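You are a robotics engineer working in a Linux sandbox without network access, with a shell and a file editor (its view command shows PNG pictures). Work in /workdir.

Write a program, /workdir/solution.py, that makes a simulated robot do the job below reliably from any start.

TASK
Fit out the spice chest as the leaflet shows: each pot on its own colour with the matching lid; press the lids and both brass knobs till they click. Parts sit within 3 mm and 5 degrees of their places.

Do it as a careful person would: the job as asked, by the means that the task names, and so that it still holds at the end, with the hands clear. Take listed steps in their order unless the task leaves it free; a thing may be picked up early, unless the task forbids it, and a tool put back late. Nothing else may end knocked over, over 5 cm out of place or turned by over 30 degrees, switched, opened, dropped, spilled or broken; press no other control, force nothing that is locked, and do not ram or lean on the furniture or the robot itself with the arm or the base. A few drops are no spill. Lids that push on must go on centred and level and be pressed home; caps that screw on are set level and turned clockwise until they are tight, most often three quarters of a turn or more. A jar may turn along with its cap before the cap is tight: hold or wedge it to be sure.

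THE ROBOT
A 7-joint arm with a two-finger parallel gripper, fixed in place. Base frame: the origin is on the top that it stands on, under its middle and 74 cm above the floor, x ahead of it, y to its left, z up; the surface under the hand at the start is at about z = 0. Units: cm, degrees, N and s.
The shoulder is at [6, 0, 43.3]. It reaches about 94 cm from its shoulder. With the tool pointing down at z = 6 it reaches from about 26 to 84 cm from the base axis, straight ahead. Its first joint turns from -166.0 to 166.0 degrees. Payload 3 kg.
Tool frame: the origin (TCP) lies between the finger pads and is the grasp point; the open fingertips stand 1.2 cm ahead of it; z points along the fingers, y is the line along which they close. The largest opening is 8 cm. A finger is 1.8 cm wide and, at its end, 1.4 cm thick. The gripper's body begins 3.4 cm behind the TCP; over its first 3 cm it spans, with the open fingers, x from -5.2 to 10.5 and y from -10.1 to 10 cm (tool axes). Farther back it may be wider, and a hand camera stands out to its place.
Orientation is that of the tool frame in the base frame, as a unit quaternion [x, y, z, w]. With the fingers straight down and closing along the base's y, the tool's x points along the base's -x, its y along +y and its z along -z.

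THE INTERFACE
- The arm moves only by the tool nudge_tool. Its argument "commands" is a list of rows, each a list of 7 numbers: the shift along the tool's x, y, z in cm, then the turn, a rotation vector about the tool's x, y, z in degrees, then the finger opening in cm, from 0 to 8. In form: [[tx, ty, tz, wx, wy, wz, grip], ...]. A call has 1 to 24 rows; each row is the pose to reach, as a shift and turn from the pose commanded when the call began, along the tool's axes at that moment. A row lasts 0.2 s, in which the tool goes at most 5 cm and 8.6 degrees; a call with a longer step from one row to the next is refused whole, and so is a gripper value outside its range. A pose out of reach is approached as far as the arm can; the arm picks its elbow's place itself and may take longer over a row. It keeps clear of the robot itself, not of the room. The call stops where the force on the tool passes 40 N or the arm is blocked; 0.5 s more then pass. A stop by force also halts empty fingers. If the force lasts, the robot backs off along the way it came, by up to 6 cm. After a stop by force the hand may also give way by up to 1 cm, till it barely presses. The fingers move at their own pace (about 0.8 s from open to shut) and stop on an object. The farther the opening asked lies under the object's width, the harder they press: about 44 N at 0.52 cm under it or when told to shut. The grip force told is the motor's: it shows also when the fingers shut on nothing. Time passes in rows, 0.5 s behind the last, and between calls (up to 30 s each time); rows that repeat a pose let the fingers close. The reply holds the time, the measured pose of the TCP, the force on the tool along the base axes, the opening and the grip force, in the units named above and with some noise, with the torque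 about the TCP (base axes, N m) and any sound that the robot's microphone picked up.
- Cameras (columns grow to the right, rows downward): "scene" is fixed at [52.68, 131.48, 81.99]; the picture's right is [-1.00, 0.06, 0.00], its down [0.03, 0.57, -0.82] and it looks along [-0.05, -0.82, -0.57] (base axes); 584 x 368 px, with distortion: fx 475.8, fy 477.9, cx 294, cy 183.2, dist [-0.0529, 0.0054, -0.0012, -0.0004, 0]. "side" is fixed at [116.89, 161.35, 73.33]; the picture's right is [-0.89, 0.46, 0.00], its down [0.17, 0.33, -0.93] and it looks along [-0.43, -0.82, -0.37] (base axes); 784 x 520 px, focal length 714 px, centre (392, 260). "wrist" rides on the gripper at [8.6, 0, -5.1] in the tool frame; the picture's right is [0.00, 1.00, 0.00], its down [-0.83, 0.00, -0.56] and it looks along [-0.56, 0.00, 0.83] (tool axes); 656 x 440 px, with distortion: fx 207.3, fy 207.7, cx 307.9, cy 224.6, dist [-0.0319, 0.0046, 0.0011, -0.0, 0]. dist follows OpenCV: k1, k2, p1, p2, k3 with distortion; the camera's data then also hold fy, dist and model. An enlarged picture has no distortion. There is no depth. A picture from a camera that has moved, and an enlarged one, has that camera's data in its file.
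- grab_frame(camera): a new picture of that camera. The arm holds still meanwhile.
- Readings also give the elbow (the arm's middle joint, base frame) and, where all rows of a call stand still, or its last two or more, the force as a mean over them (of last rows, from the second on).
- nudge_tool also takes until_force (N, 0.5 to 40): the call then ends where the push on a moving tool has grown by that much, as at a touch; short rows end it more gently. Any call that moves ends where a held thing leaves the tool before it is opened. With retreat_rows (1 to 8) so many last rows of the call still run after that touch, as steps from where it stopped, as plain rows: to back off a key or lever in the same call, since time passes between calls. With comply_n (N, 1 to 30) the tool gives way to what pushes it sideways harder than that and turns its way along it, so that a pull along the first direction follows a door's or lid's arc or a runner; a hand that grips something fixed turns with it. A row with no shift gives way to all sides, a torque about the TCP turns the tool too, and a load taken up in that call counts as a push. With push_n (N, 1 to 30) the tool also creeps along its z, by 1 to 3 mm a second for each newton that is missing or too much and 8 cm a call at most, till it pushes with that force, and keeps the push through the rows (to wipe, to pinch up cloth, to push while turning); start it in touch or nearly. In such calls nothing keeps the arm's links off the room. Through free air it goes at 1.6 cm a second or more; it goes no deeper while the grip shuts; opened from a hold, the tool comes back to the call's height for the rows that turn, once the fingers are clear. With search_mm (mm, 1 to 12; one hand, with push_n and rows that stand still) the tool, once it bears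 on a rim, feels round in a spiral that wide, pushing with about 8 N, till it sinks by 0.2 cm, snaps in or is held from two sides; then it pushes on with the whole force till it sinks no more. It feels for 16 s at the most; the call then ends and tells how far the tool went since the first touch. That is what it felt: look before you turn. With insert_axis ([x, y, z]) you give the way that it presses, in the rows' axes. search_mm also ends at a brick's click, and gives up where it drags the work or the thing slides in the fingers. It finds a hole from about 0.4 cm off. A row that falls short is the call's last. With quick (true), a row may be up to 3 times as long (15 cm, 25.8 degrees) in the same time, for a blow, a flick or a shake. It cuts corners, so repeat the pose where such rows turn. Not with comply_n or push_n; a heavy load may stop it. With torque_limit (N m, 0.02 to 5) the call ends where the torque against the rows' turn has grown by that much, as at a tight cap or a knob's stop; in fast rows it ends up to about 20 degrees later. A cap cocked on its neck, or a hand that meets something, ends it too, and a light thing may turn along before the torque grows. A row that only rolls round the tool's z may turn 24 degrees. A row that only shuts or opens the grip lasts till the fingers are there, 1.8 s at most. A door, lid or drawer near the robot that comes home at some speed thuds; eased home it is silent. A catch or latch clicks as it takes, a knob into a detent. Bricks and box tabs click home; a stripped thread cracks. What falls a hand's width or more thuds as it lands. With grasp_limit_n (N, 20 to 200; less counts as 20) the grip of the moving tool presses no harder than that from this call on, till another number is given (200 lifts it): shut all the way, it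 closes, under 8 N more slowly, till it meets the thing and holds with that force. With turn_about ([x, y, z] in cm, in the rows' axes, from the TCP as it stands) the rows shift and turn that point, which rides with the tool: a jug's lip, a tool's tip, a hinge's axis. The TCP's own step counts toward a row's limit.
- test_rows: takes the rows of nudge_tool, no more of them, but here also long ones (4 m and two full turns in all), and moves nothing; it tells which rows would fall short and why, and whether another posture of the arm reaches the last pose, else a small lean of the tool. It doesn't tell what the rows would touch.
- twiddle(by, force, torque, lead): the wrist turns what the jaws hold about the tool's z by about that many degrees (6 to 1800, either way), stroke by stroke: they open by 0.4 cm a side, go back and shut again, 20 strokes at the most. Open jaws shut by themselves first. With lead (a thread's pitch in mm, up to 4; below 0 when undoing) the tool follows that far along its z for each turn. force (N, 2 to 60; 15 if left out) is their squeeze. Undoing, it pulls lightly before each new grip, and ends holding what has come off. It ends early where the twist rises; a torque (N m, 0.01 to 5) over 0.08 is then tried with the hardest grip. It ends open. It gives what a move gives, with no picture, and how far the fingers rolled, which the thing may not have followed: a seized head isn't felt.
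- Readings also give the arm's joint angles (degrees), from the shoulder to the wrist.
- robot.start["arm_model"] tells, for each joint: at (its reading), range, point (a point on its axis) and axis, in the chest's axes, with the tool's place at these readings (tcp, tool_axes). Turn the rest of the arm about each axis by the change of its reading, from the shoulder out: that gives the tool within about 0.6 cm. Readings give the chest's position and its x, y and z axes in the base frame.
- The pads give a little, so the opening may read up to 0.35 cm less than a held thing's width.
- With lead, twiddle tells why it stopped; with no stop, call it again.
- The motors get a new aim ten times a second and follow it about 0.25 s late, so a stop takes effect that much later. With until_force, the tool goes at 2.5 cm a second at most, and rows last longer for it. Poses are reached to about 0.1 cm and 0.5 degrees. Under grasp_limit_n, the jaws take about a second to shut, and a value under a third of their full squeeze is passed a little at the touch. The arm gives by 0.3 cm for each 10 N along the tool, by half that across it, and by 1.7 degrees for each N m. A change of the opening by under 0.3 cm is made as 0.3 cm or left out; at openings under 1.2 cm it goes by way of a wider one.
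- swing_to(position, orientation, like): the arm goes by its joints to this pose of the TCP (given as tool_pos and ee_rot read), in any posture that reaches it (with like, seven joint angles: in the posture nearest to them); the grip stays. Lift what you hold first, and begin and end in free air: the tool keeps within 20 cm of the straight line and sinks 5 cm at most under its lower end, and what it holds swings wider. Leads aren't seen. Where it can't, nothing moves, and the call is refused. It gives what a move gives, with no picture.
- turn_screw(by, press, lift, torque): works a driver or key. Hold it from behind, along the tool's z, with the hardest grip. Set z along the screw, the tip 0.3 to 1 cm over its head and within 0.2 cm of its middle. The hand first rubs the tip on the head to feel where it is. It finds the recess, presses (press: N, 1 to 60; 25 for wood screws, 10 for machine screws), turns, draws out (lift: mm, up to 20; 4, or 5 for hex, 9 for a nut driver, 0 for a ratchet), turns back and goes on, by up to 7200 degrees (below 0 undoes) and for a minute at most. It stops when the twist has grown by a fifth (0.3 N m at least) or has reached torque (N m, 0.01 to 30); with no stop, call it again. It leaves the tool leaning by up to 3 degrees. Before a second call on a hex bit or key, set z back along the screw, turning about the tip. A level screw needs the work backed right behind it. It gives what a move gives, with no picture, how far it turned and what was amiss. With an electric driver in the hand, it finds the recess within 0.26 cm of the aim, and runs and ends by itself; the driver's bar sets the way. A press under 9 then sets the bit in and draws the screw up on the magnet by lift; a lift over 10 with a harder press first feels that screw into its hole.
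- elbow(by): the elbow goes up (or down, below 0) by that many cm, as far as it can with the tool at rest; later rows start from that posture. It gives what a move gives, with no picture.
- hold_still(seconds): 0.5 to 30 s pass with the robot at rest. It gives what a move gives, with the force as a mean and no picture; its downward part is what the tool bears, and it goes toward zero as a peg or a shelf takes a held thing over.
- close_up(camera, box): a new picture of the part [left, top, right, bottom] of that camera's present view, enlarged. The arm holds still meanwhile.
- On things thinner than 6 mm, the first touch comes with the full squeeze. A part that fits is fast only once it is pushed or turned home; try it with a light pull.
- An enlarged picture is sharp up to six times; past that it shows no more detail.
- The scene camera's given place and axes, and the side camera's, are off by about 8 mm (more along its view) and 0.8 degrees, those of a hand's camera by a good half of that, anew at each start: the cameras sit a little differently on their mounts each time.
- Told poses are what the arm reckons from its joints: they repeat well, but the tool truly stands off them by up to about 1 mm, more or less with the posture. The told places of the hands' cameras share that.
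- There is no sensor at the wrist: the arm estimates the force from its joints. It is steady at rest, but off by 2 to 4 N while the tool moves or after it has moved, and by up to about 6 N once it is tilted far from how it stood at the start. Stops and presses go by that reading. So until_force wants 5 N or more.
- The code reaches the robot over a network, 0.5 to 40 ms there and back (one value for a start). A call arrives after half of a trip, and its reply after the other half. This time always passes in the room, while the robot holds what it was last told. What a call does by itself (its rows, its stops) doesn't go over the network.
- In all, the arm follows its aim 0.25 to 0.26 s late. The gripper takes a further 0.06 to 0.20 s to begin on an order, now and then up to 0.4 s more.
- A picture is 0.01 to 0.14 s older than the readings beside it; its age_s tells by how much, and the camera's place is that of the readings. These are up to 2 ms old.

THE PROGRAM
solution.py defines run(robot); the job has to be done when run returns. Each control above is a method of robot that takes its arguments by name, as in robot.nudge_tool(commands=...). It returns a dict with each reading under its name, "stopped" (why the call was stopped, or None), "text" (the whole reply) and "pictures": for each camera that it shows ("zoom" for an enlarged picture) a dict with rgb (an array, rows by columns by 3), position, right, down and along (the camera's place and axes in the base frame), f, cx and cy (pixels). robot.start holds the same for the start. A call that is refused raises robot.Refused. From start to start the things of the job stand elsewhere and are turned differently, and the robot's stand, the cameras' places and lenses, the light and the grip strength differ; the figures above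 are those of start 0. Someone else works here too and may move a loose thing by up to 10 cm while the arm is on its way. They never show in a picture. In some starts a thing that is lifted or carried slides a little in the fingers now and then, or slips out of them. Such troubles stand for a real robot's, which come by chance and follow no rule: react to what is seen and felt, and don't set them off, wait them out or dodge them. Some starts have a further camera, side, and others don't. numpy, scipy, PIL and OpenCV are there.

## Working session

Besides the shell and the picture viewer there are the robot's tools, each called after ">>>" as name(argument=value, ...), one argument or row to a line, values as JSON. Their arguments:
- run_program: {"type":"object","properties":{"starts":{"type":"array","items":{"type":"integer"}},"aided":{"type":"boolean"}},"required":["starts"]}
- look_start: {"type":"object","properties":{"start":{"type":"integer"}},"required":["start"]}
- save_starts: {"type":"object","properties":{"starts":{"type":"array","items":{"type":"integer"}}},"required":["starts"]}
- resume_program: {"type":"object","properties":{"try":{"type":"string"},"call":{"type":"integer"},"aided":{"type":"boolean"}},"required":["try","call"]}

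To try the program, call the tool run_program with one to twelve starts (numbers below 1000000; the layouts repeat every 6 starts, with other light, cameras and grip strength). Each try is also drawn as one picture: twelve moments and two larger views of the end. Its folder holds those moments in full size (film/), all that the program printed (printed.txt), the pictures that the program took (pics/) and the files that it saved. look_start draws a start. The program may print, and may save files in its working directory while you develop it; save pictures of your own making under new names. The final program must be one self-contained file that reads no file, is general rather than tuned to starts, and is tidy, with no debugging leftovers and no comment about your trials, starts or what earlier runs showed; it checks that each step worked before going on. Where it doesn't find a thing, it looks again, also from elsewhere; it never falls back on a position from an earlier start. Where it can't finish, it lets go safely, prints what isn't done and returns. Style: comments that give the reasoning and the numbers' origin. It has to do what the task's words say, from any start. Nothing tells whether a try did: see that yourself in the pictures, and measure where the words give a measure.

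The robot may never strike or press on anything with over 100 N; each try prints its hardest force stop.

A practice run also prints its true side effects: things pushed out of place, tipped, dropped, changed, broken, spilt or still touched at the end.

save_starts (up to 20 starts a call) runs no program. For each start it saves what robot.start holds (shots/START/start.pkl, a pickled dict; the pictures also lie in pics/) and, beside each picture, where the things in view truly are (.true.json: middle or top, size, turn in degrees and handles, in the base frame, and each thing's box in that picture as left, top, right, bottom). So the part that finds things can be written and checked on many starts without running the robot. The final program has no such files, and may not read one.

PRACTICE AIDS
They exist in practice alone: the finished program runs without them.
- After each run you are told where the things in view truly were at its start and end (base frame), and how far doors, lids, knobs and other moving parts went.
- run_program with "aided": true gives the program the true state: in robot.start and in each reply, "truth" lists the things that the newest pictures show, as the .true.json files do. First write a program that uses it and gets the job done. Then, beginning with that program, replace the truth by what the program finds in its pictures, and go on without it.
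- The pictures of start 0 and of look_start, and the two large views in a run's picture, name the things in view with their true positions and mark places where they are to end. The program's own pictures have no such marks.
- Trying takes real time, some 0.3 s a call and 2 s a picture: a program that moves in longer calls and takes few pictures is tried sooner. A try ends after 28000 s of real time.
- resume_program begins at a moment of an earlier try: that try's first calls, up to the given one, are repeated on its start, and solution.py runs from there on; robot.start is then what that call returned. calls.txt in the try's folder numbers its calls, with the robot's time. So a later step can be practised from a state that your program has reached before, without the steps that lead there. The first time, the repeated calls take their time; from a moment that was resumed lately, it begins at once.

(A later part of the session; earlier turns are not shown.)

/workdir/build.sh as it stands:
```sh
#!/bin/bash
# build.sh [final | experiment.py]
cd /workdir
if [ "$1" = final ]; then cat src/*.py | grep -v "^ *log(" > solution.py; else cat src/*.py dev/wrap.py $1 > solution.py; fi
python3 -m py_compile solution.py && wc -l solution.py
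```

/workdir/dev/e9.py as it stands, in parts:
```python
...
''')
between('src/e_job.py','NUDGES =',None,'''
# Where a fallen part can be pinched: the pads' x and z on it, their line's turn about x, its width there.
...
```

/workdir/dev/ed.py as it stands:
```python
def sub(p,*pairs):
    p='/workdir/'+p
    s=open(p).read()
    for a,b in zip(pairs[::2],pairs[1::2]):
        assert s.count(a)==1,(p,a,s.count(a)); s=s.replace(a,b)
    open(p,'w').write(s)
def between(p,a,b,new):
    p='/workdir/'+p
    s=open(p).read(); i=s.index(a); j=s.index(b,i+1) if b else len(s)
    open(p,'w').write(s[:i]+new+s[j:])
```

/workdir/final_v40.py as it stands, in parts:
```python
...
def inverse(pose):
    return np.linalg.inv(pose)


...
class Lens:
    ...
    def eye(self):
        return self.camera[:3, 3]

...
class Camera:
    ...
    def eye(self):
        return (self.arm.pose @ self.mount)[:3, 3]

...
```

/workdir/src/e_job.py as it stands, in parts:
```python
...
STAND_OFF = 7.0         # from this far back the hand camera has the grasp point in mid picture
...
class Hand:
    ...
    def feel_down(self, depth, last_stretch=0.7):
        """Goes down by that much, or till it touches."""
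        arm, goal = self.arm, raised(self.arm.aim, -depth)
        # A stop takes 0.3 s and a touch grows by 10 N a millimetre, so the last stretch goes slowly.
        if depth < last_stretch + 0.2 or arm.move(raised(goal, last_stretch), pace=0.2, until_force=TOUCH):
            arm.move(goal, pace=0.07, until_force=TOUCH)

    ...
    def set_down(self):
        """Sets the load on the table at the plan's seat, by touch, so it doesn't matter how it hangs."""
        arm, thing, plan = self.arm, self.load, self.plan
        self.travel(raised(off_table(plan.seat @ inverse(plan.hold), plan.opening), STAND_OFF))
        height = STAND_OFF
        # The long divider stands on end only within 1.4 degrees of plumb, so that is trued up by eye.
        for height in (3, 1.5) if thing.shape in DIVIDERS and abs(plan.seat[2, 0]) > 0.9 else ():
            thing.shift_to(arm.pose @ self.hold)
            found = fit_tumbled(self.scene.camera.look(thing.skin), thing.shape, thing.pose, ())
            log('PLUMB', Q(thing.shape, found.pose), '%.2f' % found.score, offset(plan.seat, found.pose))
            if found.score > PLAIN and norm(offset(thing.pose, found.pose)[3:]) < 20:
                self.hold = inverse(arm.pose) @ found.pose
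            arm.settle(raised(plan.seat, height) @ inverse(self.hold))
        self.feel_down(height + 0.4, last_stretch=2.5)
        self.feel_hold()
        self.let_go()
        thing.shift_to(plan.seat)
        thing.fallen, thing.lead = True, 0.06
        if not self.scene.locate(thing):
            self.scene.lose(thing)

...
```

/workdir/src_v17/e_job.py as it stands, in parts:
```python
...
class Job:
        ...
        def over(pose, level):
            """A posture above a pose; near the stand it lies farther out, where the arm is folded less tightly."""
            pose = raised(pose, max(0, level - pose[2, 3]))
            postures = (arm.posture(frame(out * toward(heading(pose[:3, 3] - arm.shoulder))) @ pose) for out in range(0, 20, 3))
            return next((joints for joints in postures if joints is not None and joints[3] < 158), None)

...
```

>>> run_program(
  starts=[0,2,3,4,5,6],
  aided=true,
)

```text
start 0: the program ran to its end; ended at 517 s after 342 calls; force stops 0; side effects: none; picture: runs/053_start0/film.png
truly, at the start (base frame, cm): teak chest base middle [50.6, 21.3, 3.0], turned -138.0 degrees; long divider middle [49.4, -14.1, 2.1], turned -144.0 degrees; short divider middle [44.7, -7.6, 2.1], turned -144.0 degrees; short divider middle [47.0, -10.8, 2.1], turned -144.0 degrees; brown spice pot middle [83.3, 31.0, 2.5], turned -164.0 degrees; red spice pot middle [76.9, 23.7, 2.5], turned -171.0 degrees; yellow spice pot middle [59.3, 40.9, 2.5], turned -132.0 degrees; green spice pot middle [68.7, 30.7, 2.5], turned -132.0 degrees; black spice pot middle [67.2, 43.1, 2.5], turned -133.0 degrees; chest cover middle [63.6, 7.5, 3.9], turned -134.0 degrees; white spice pot middle [57.6, 54.1, 2.5], turned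 -165.0 degrees; red pot lid middle [21.1, 0.2, 1.1], turned -111.0 degrees; brown pot lid middle [29.5, 23.9, 1.1], turned -163.0 degrees; white pot lid middle [30.0, -2.4, 1.1], turned -136.0 degrees; green pot lid middle [26.7, 6.8, 1.1], turned -140.0 degrees; black pot lid middle [37.3, 5.7, 1.1], turned -169.0 degrees
truly, at the end (base frame, cm): teak chest base middle [50.6, 21.3, 3.0], turned -138.0 degrees; long divider middle [49.3, -14.0, 2.1], turned -144.0 degrees; short divider middle [44.6, -7.5, 2.1], turned -144.0 degrees; short divider middle [38.9, 35.8, 0.3], turned 59.0 degrees; brown spice pot middle [83.3, 31.0, 2.5], turned -164.0 degrees; red spice pot middle [76.9, 23.7, 2.5], turned -171.0 degrees; yellow spice pot middle [59.3, 40.9, 2.5], turned -132.0 degrees; green spice pot middle [68.7, 30.7, 2.5], turned -132.0 degrees; black spice pot middle [67.2, 43.1, 2.5], turned -133.0 degrees; chest cover middle [63.6, 7.5, 3.9], turned -134.0 degrees; white spice pot middle [57.6, 54.1, 2.5], turned -165.0 degrees; red pot lid middle [21.1, 0.2, 1.1], turned -111.0 degrees; brown pot lid middle [28.3, 23.4, 1.1], turned -163.0 degrees; white pot lid middle [30.0, -2.4, 1.1], turned -136.0 degrees; green pot lid middle [26.7, 6.8, 1.1], turned -140.0 degrees; black pot lid middle [37.3, 5.7, 1.1], turned -169.0 degrees

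start 2: the program ran to its end; ended at 662 s after 405 calls; force stops 0; side effects: none; picture: runs/053_start2/film.png
truly, at the start (base frame, cm): teak chest base middle [49.7, 20.6, 3.0], turned -141.0 degrees; long divider middle [42.4, -12.4, 2.1], turned -148.0 degrees; short divider middle [38.2, -5.6, 2.1], turned -148.0 degrees; short divider middle [40.3, -9.0, 2.1], turned -148.0 degrees; brown spice pot middle [79.6, 41.7, 2.5], turned -165.0 degrees; red spice pot middle [76.7, 25.5, 2.5], turned -120.0 degrees; yellow spice pot middle [60.1, 39.8, 2.5], turned -133.0 degrees; green spice pot middle [64.1, 33.3, 2.5], turned -148.0 degrees; black spice pot middle [53.0, 47.9, 2.5], turned -105.0 degrees; chest cover middle [64.9, 7.9, 3.9], turned -137.0 degrees; white spice pot middle [61.2, 54.8, 2.5], turned -130.0 degrees; red pot lid middle [19.4, 0.3, 1.1], turned -148.0 degrees; brown pot lid middle [31.9, 26.0, 1.1], turned -164.0 degrees; white pot lid middle [33.4, -0.2, 1.1], turned -124.0 degrees; green pot lid middle [20.1, 11.2, 1.1], turned -170.0 degrees; black pot lid middle [36.9, 6.3, 1.1], turned -131.0 degrees
truly, at the end (base frame, cm): teak chest base middle [49.7, 20.6, 3.0], turned -141.0 degrees; long divider middle [42.4, -12.4, 2.1], turned -148.0 degrees; short divider middle [38.2, -5.6, 2.1], turned -148.0 degrees; short divider middle [34.3, 24.1, 0.8], turned 37.0 degrees; brown spice pot middle [79.6, 41.7, 2.5], turned -165.0 degrees; red spice pot middle [76.7, 25.5, 2.5], turned -120.0 degrees; yellow spice pot middle [60.1, 39.8, 2.5], turned -133.0 degrees; green spice pot middle [64.1, 33.3, 2.5], turned -148.0 degrees; black spice pot middle [53.0, 47.9, 2.5], turned -105.0 degrees;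 chest cover middle [64.9, 7.9, 3.9], turned -137.0 degrees; white spice pot middle [61.2, 54.8, 2.5], turned -130.0 degrees; red pot lid middle [19.4, 0.3, 1.1], turned -148.0 degrees; brown pot lid middle [30.7, 25.7, 1.1], turned -164.0 degrees; white pot lid middle [33.4, -0.2, 1.1], turned -124.0 degrees; green pot lid middle [20.1, 11.2, 1.1], turned -170.0 degrees; black pot lid middle [36.9, 6.3, 1.1], turned -131.0 degrees

start 3: the program ran to its end; ended at 831 s after 504 calls; force stops 0; side effects: none; picture: runs/053_start3/film.png
truly, at the start (base frame, cm): teak chest base middle [48.1, 20.8, 3.0], turned -139.0 degrees; long divider middle [41.9, -13.7, 2.1], turned -136.0 degrees; short divider middle [36.3, -7.9, 2.1], turned -136.0 degrees; short divider middle [39.1, -10.8, 2.1], turned -136.0 degrees; brown spice pot middle [82.6, 31.8, 2.5], turned -140.0 degrees; red spice pot middle [70.9, 38.0, 2.5], turned -140.0 degrees; yellow spice pot middle [47.2, 38.0, 2.5], turned -134.0 degrees; green spice pot middle [61.4, 37.5, 2.5], turned -125.0 degrees; black spice pot middle [56.8, 49.2, 2.5], turned -113.0 degrees; chest cover middle [65.3, 7.7, 3.9], turned -133.0 degrees; white spice pot middle [72.2, 54.4, 2.5], turned -159.0 degrees; red pot lid middle [20.4, -1.9, 1.1], turned -111.0 degrees; brown pot lid middle [30.8, 11.2, 1.1], turned -125.0 degrees; white pot lid middle [33.6, 0.0, 1.1], turned -136.0 degrees; green pot lid middle [27.2, 21.6, 1.1], turned -156.0 degrees; black pot lid middle [38.7, 4.4, 1.1], turned -135.0 degrees
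truly, at the end (base frame, cm): teak chest base middle [48.1, 20.8, 3.0], turned -139.0 degrees; long divider middle [41.8, -13.6, 2.1], turned -136.0 degrees; short divider middle [36.3, -7.9, 2.1], turned -136.0 degrees; short divider middle [32.4, 21.6, 0.3], turned 57.0 degrees; brown spice pot middle [82.6, 31.8, 2.5], turned -140.0 degrees; red spice pot middle [70.9, 38.0, 2.5], turned -140.0 degrees; yellow spice pot middle [44.2, -20.7, 2.5], turned 151.0 degrees; green spice pot middle [61.4, 37.5, 2.5], turned -125.0 degrees; black spice pot middle [56.8, 49.2, 2.5], turned -113.0 degrees; chest cover middle [65.3, 7.7, 3.9], turned -133.0 degrees; white spice pot middle [72.2, 54.4, 2.5], turned -159.0 degrees; red pot lid middle [20.4, -1.9, 1.1], turned -111.0 degrees; brown pot lid middle [30.8, 11.2, 1.1], turned -125.0 degrees; white pot lid middle [32.3, 0.0, 1.1], turned -136.0 degrees; green pot lid middle [25.6, 21.4, 1.1], turned -134.0 degrees; black pot lid middle [38.7, 4.4, 1.1], turned -135.0 degrees
first short divider: the way isn't clear

start 4: the program ran to its end; ended at 805 s after 458 calls; force stops 0; side effects: none; picture: runs/053_start4/film.png
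truly, at the start (base frame, cm): teak chest base middle [48.8, 20.3, 3.0], turned -135.0 degrees; long divider middle [42.1, -13.3, 2.1], turned -145.0 degrees; short divider middle [37.5, -6.7, 2.1], turned -145.0 degrees; short divider middle [39.8, -10.0, 2.1], turned -145.0 degrees; brown spice pot middle [77.8, 45.1, 2.5], turned -119.0 degrees; red spice pot middle [73.4, 36.3, 2.5], turned -104.0 degrees; yellow spice pot middle [53.1, 41.7, 2.5], turned -144.0 degrees; green spice pot middle [59.4, 38.0, 2.5], turned -135.0 degrees; black spice pot middle [67.0, 41.4, 2.5], turned -138.0 degrees; chest cover middle [63.3, 10.5, 3.9], turned -139.0 degrees; white spice pot middle [64.1, 50.7, 2.5], turned -133.0 degrees; red pot lid middle [18.6, 14.1, 1.1], turned -167.0 degrees; brown pot lid middle [35.6, 26.8, 1.1], turned -168.0 degrees; white pot lid middle [32.6, 0.2, 1.1], turned -130.0 degrees; green pot lid middle [24.9, 3.2, 1.1], turned -113.0 degrees; black pot lid middle [39.3, 4.2, 1.1], turned -132.0 degrees
truly, at the end (base frame, cm): teak chest base middle [48.8, 20.3, 3.0], turned -135.0 degrees; long divider middle [41.8, -13.6, 2.1], turned -145.0 degrees; short divider middle [37.3, -6.9, 2.1], turned -145.0 degrees; short divider middle [51.7, -7.6, 0.3], turned -92.0 degrees; brown spice pot middle [77.8, 45.1, 2.5], turned -119.0 degrees; red spice pot middle [73.4, 36.3, 2.5], turned -104.0 degrees; yellow spice pot middle [53.1, 41.7, 2.5], turned -144.0 degrees; green spice pot middle [59.4, 38.0, 2.5], turned -135.0 degrees; black spice pot middle [67.0, 41.4, 2.5], turned -138.0 degrees; chest cover middle [63.3, 10.5, 3.9], turned -139.0 degrees; white spice pot middle [64.1, 50.7, 2.5], turned -133.0 degrees; red pot lid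 middle [18.6, 14.1, 1.1], turned -167.0 degrees; brown pot lid middle [35.6, 26.8, 1.1], turned -168.0 degrees; white pot lid middle [32.6, 0.2, 1.1], turned -130.0 degrees; green pot lid middle [24.9, 3.2, 1.1], turned -113.0 degrees; black pot lid middle [39.3, 4.5, 1.1], turned -131.0 degrees

start 5: the program ran to its end; ended at 571 s after 357 calls; force stops 0; side effects: none; picture: runs/053_start5/film.png
truly, at the start (base frame, cm): teak chest base middle [50.2, -18.6, 3.0], turned 172.0 degrees; long divider middle [21.8, -40.3, 2.1], turned -176.0 degrees; short divider middle [21.2, -32.4, 2.1], turned -176.0 degrees; short divider middle [21.5, -36.3, 2.1], turned -176.0 degrees; brown spice pot middle [82.3, -26.1, 2.5], turned 176.0 degrees; red spice pot middle [76.1, -35.4, 2.5], turned -160.0 degrees; yellow spice pot middle [69.5, -8.9, 2.5], turned -171.0 degrees; green spice pot middle [72.5, -24.1, 2.5], turned 179.0 degrees; black spice pot middle [78.5, -11.7, 2.5], turned -160.0 degrees; chest cover middle [54.4, -38.8, 3.9], turned 171.0 degrees; white spice pot middle [86.9, -5.5, 2.5], turned -176.0 degrees; red pot lid middle [23.1, -7.7, 1.1], turned -169.0 degrees; brown pot lid middle [38.4, -3.2, 1.1], turned -143.0 degrees; white pot lid middle [22.6, -25.3, 1.1], turned -164.0 degrees; green pot lid middle [22.9, -15.9, 1.1], turned 164.0 degrees; black pot lid middle [29.8, -22.9, 1.1], turned 180.0 degrees
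truly, at the end (base frame, cm): teak chest base middle [50.2, -18.6, 3.0], turned 172.0 degrees; long divider middle [21.8, -40.4, 2.1], turned -176.0 degrees; short divider middle [21.2, -32.4, 2.1], turned -176.0 degrees; short divider middle [40.7, 1.1, 0.3], turned 173.0 degrees; brown spice pot middle [82.3, -26.1, 2.5], turned 176.0 degrees; red spice pot middle [76.1, -35.4, 2.5], turned -160.0 degrees; yellow spice pot middle [69.5, -8.9, 2.5], turned -171.0 degrees; green spice pot middle [72.5, -24.1, 2.5], turned 179.0 degrees; black spice pot middle [78.5, -11.7, 2.5], turned -160.0 degrees; chest cover middle [54.4, -38.8, 3.9], turned 171.0 degrees; white spice pot middle [86.9, -5.5, 2.5], turned -176.0 degrees; red pot lid middle [23.1, -7.7, 1.1], turned -169.0 degrees; brown pot lid middle [36.8, -5.0, 1.1], turned -148.0 degrees; white pot lid middle [22.6, -25.3, 1.1], turned -164.0 degrees; green pot lid middle [22.9, -15.9, 1.1], turned 164.0 degrees; black pot lid middle [29.8, -22.9, 1.1], turned 180.0 degrees
first short divider: the way isn't clear

start 6: the program ran to its end; ended at 525 s after 343 calls; force stops 0; side effects: none; picture: runs/053_start6/film.png
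truly, at the start (base frame, cm): teak chest base middle [50.6, 21.3, 3.0], turned -138.0 degrees; long divider middle [49.4, -14.1, 2.1], turned -144.0 degrees; short divider middle [44.7, -7.6, 2.1], turned -144.0 degrees; short divider middle [47.0, -10.8, 2.1], turned -144.0 degrees; brown spice pot middle [83.3, 31.0, 2.5], turned -164.0 degrees; red spice pot middle [76.9, 23.7, 2.5], turned -171.0 degrees; yellow spice pot middle [59.3, 40.9, 2.5], turned -132.0 degrees; green spice pot middle [68.7, 30.7, 2.5], turned -132.0 degrees; black spice pot middle [67.2, 43.1, 2.5], turned -133.0 degrees; chest cover middle [63.6, 7.5, 3.9], turned -134.0 degrees; white spice pot middle [57.6, 54.1, 2.5], turned -165.0 degrees; red pot lid middle [21.1, 0.2, 1.1], turned -111.0 degrees; brown pot lid middle [29.5, 23.9, 1.1], turned -163.0 degrees; white pot lid middle [30.0, -2.4, 1.1], turned -136.0 degrees; green pot lid middle [26.7, 6.8, 1.1], turned -140.0 degrees; black pot lid middle [37.3, 5.7, 1.1], turned -169.0 degrees
truly, at the end (base frame, cm): teak chest base middle [50.6, 21.3, 3.0], turned -138.0 degrees; long divider middle [49.3, -14.0, 2.1], turned -144.0 degrees; short divider middle [44.6, -7.6, 2.1], turned -144.0 degrees; short divider middle [34.7, 30.6, 0.3], turned 58.0 degrees; brown spice pot middle [83.3, 31.0, 2.5], turned -164.0 degrees; red spice pot middle [76.9, 23.7, 2.5], turned -171.0 degrees; yellow spice pot middle [59.3, 40.9, 2.5], turned -132.0 degrees; green spice pot middle [68.7, 30.7, 2.5], turned -132.0 degrees; black spice pot middle [67.2, 43.1, 2.5], turned -133.0 degrees; chest cover middle [63.6, 7.5, 3.9], turned -134.0 degrees; white spice pot middle [57.6, 54.1, 2.5], turned -165.0 degrees; red pot lid middle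 [21.1, 0.2, 1.1], turned -111.0 degrees; brown pot lid middle [28.5, 23.4, 1.1], turned -162.0 degrees; white pot lid middle [30.0, -2.4, 1.1], turned -136.0 degrees; green pot lid middle [26.7, 6.8, 1.1], turned -140.0 degrees; black pot lid middle [37.3, 5.7, 1.1], turned -169.0 degrees
```

```bash
cd /workdir && cp final_v40.py solution.py && grep "^X " runs/053_start*/log.txt | sed 's/runs.053_start//; s/.log.txt:X//' | sort -k2,3; grep -c "TROUBLE" runs/053_start*/log.txt | sed 's/runs.053_//; s/.log.txt//' | xargs
```

```text
0 A FELL op4.5 lean72 z8.3 before 0.4 pressed 0.4 F0 after 1.7 s0.39
2 A FELL op4.5 lean61 z11.1 before 0.5 pressed 0.5 F2 after -3.8 s0.50
3 A FELL op4.5 lean-42 z8.4 before -0.3 pressed 0.4 F8 after -3.7 s0.46
4 A FELL op4.5 lean66 z12.8 before -0.0 pressed 0.1 F8 after -1.9 s0.31
5 A FELL op4.5 lean-42 z11.2 before -0.2 pressed -0.6 F-1 after -2.9 s0.90
5 A FELL op4.5 lean72 z8.3 before 0.3 pressed 0.3 F1 after -4.9 s0.74
6 A FELL op4.5 lean72 z8.1 before 0.0 pressed 0.7 F12 after -5.0 s0.65
0 A ok op4.5 lean60 z8.2 before -0.2 pressed 0.2 F0 after -0.1 s0.94
0 A ok op4.5 lean70 z8.4 before -0.3 pressed -0.0 F0 after -0.0 s0.95
2 A ok op4.5 lean-42 z8.4 before -1.3 pressed -0.8 F12 after -0.4 s0.84
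2 A ok op4.5 lean72 z5.2 before 0.0 pressed 0.3 F11 after 1.6 s0.82
3 A ok op4.5 lean-42 z8.4 before -0.0 pressed -0.2 F1 after -0.5 s0.90
3 A ok op4.5 lean-43 z8.3 before 0.2 pressed 0.4 F8 after 11.1 s0.90
4 A ok op4.5 lean66 z12.8 before 0.1 pressed 0.2 F7 after -0.0 s0.94
4 A ok op4.5 lean66 z12.8 before 0.3 pressed 0.1 F-0 after -0.1 s0.94
4 A ok op4.5 lean72 z8.1 before -0.1 pressed -0.6 F2 after -0.4 s0.93
5 A ok op4.5 lean-42 z12.8 before -0.3 pressed 0.0 F1 after 0.8 s0.90
6 A ok op4.5 lean60 z8.2 before 0.2 pressed 0.7 F7 after -2.1 s0.95
6 A ok op4.5 lean72 z8.2 before 0.1 pressed 0.6 F-0 after 0.0 s0.94
0 B FELL op4.5 lean72 z8.4 before -0.4 pressed -0.3 F8 after -1.6 s0.29
2 B FELL op4.5 lean58 z5.4 before -4.7 pressed -1.6 F3 after -1.3 s0.57
3 B FELL op4.5 lean-42 z8.4 before -0.0 pressed -0.0 F-1 after -8.4 s0.86
0 B ok op4.5 lean61 z5.4 before -0.1 pressed 0.1 F8 after -0.3 s0.93
0 B ok op4.5 lean72 z8.4 before -0.2 pressed -0.1 F5 after -0.1 s0.95
0 B ok op4.5 lean72 z8.4 before 0.1 pressed 0.2 F5 after 0.7 s0.95
2 B ok op4.5 lean66 z12.9 before 0.3 pressed 0.3 F1 after 1.0 s0.97
2 B ok op4.5 lean72 z8.1 before 0.4 pressed 0.5 F3 after 0.3 s0.90
2 B ok op4.5 lean72 z8.2 before -0.3 pressed -0.3 F4 after 0.4 s0.93
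3 B ok op4.5 lean-42 z9.8 before 0.1 pressed 0.1 F-0 after 0.0 s0.88
3 B ok op4.5 lean72 z5.2 before 0.1 pressed 0.2 F1 after -0.5 s0.89
3 B ok op4.5 lean72 z8.3 before -0.0 pressed -0.1 F-1 after -0.1 s0.94
4 B ok op4.5 lean-42 z11.3 before -0.2 pressed -0.4 F-0 after 0.1 s0.91
4 B ok op4.5 lean72 z12.8 before 0.0 pressed 0.0 F1 after -0.1 s0.93
4 B ok op4.5 lean72 z12.9 before -0.0 pressed -0.1 F0 after -0.1 s0.94
5 B ok op4.5 lean-42 z11.3 before 0.2 pressed 0.1 F-0 after 0.2 s0.87
5 B ok op4.5 lean60 z8.3 before 0.1 pressed -0.0 F5 after -0.0 s0.96
5 B ok op4.5 lean66 z5.2 before 0.3 pressed 0.2 F3 after -0.1 s0.91
5 B ok op4.5 lean73 z8.1 before 0.3 pressed 0.3 F0 after 0.2 s0.94
6 B ok op4.5 lean60 z12.9 before 0.1 pressed -0.0 F1 after -0.4 s0.96
6 B ok op4.5 lean60 z5.4 before -0.0 pressed -0.1 F0 after -0.1 s0.92
6 B ok op4.5 lean72 z8.1 before 0.2 pressed 0.1 F-0 after -0.1 s0.93
6 B ok op4.5 lean72 z8.2 before 0.1 pressed 0.1 F-0 after -0.3 s0.94
start0:0 start2:0 start3:2 start4:0 start5:2 start6:0
```

```bash
cd /workdir && python3 - <<'EOF'
import sys; sys.path.insert(0,'dev')
from ed import *
sub('src/e_job.py',
'''        height = STAND_OFF
        # The long divider stands on end only within 1.4 degrees of plumb, so that is trued up by eye.
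''','''        height, beyond = STAND_OFF, 0.4
        # The long divider stands on end only within 1.4 degrees of plumb, so that is trued up by eye.
        # It is then let go just at the table: pressed onto it, it may spring over.
''',
'''                self.hold = inverse(arm.pose) @ found.pose
            arm.settle''','''                self.hold, beyond = inverse(arm.pose) @ found.pose, 0.03
            arm.settle''',
'self.feel_down(height + 0.4, last_stretch=2.5)','self.feel_down(height + beyond, last_stretch=2.5)')
EOF
rm -rf src_v41; cp -r src src_v41; rm -f runs/04[0-7]_*/views*.pkl; df -h /workdir | tail -1
./build.sh
```

```text
/dev/vda        252G   19G   63G  23% /
2243 solution.py
```

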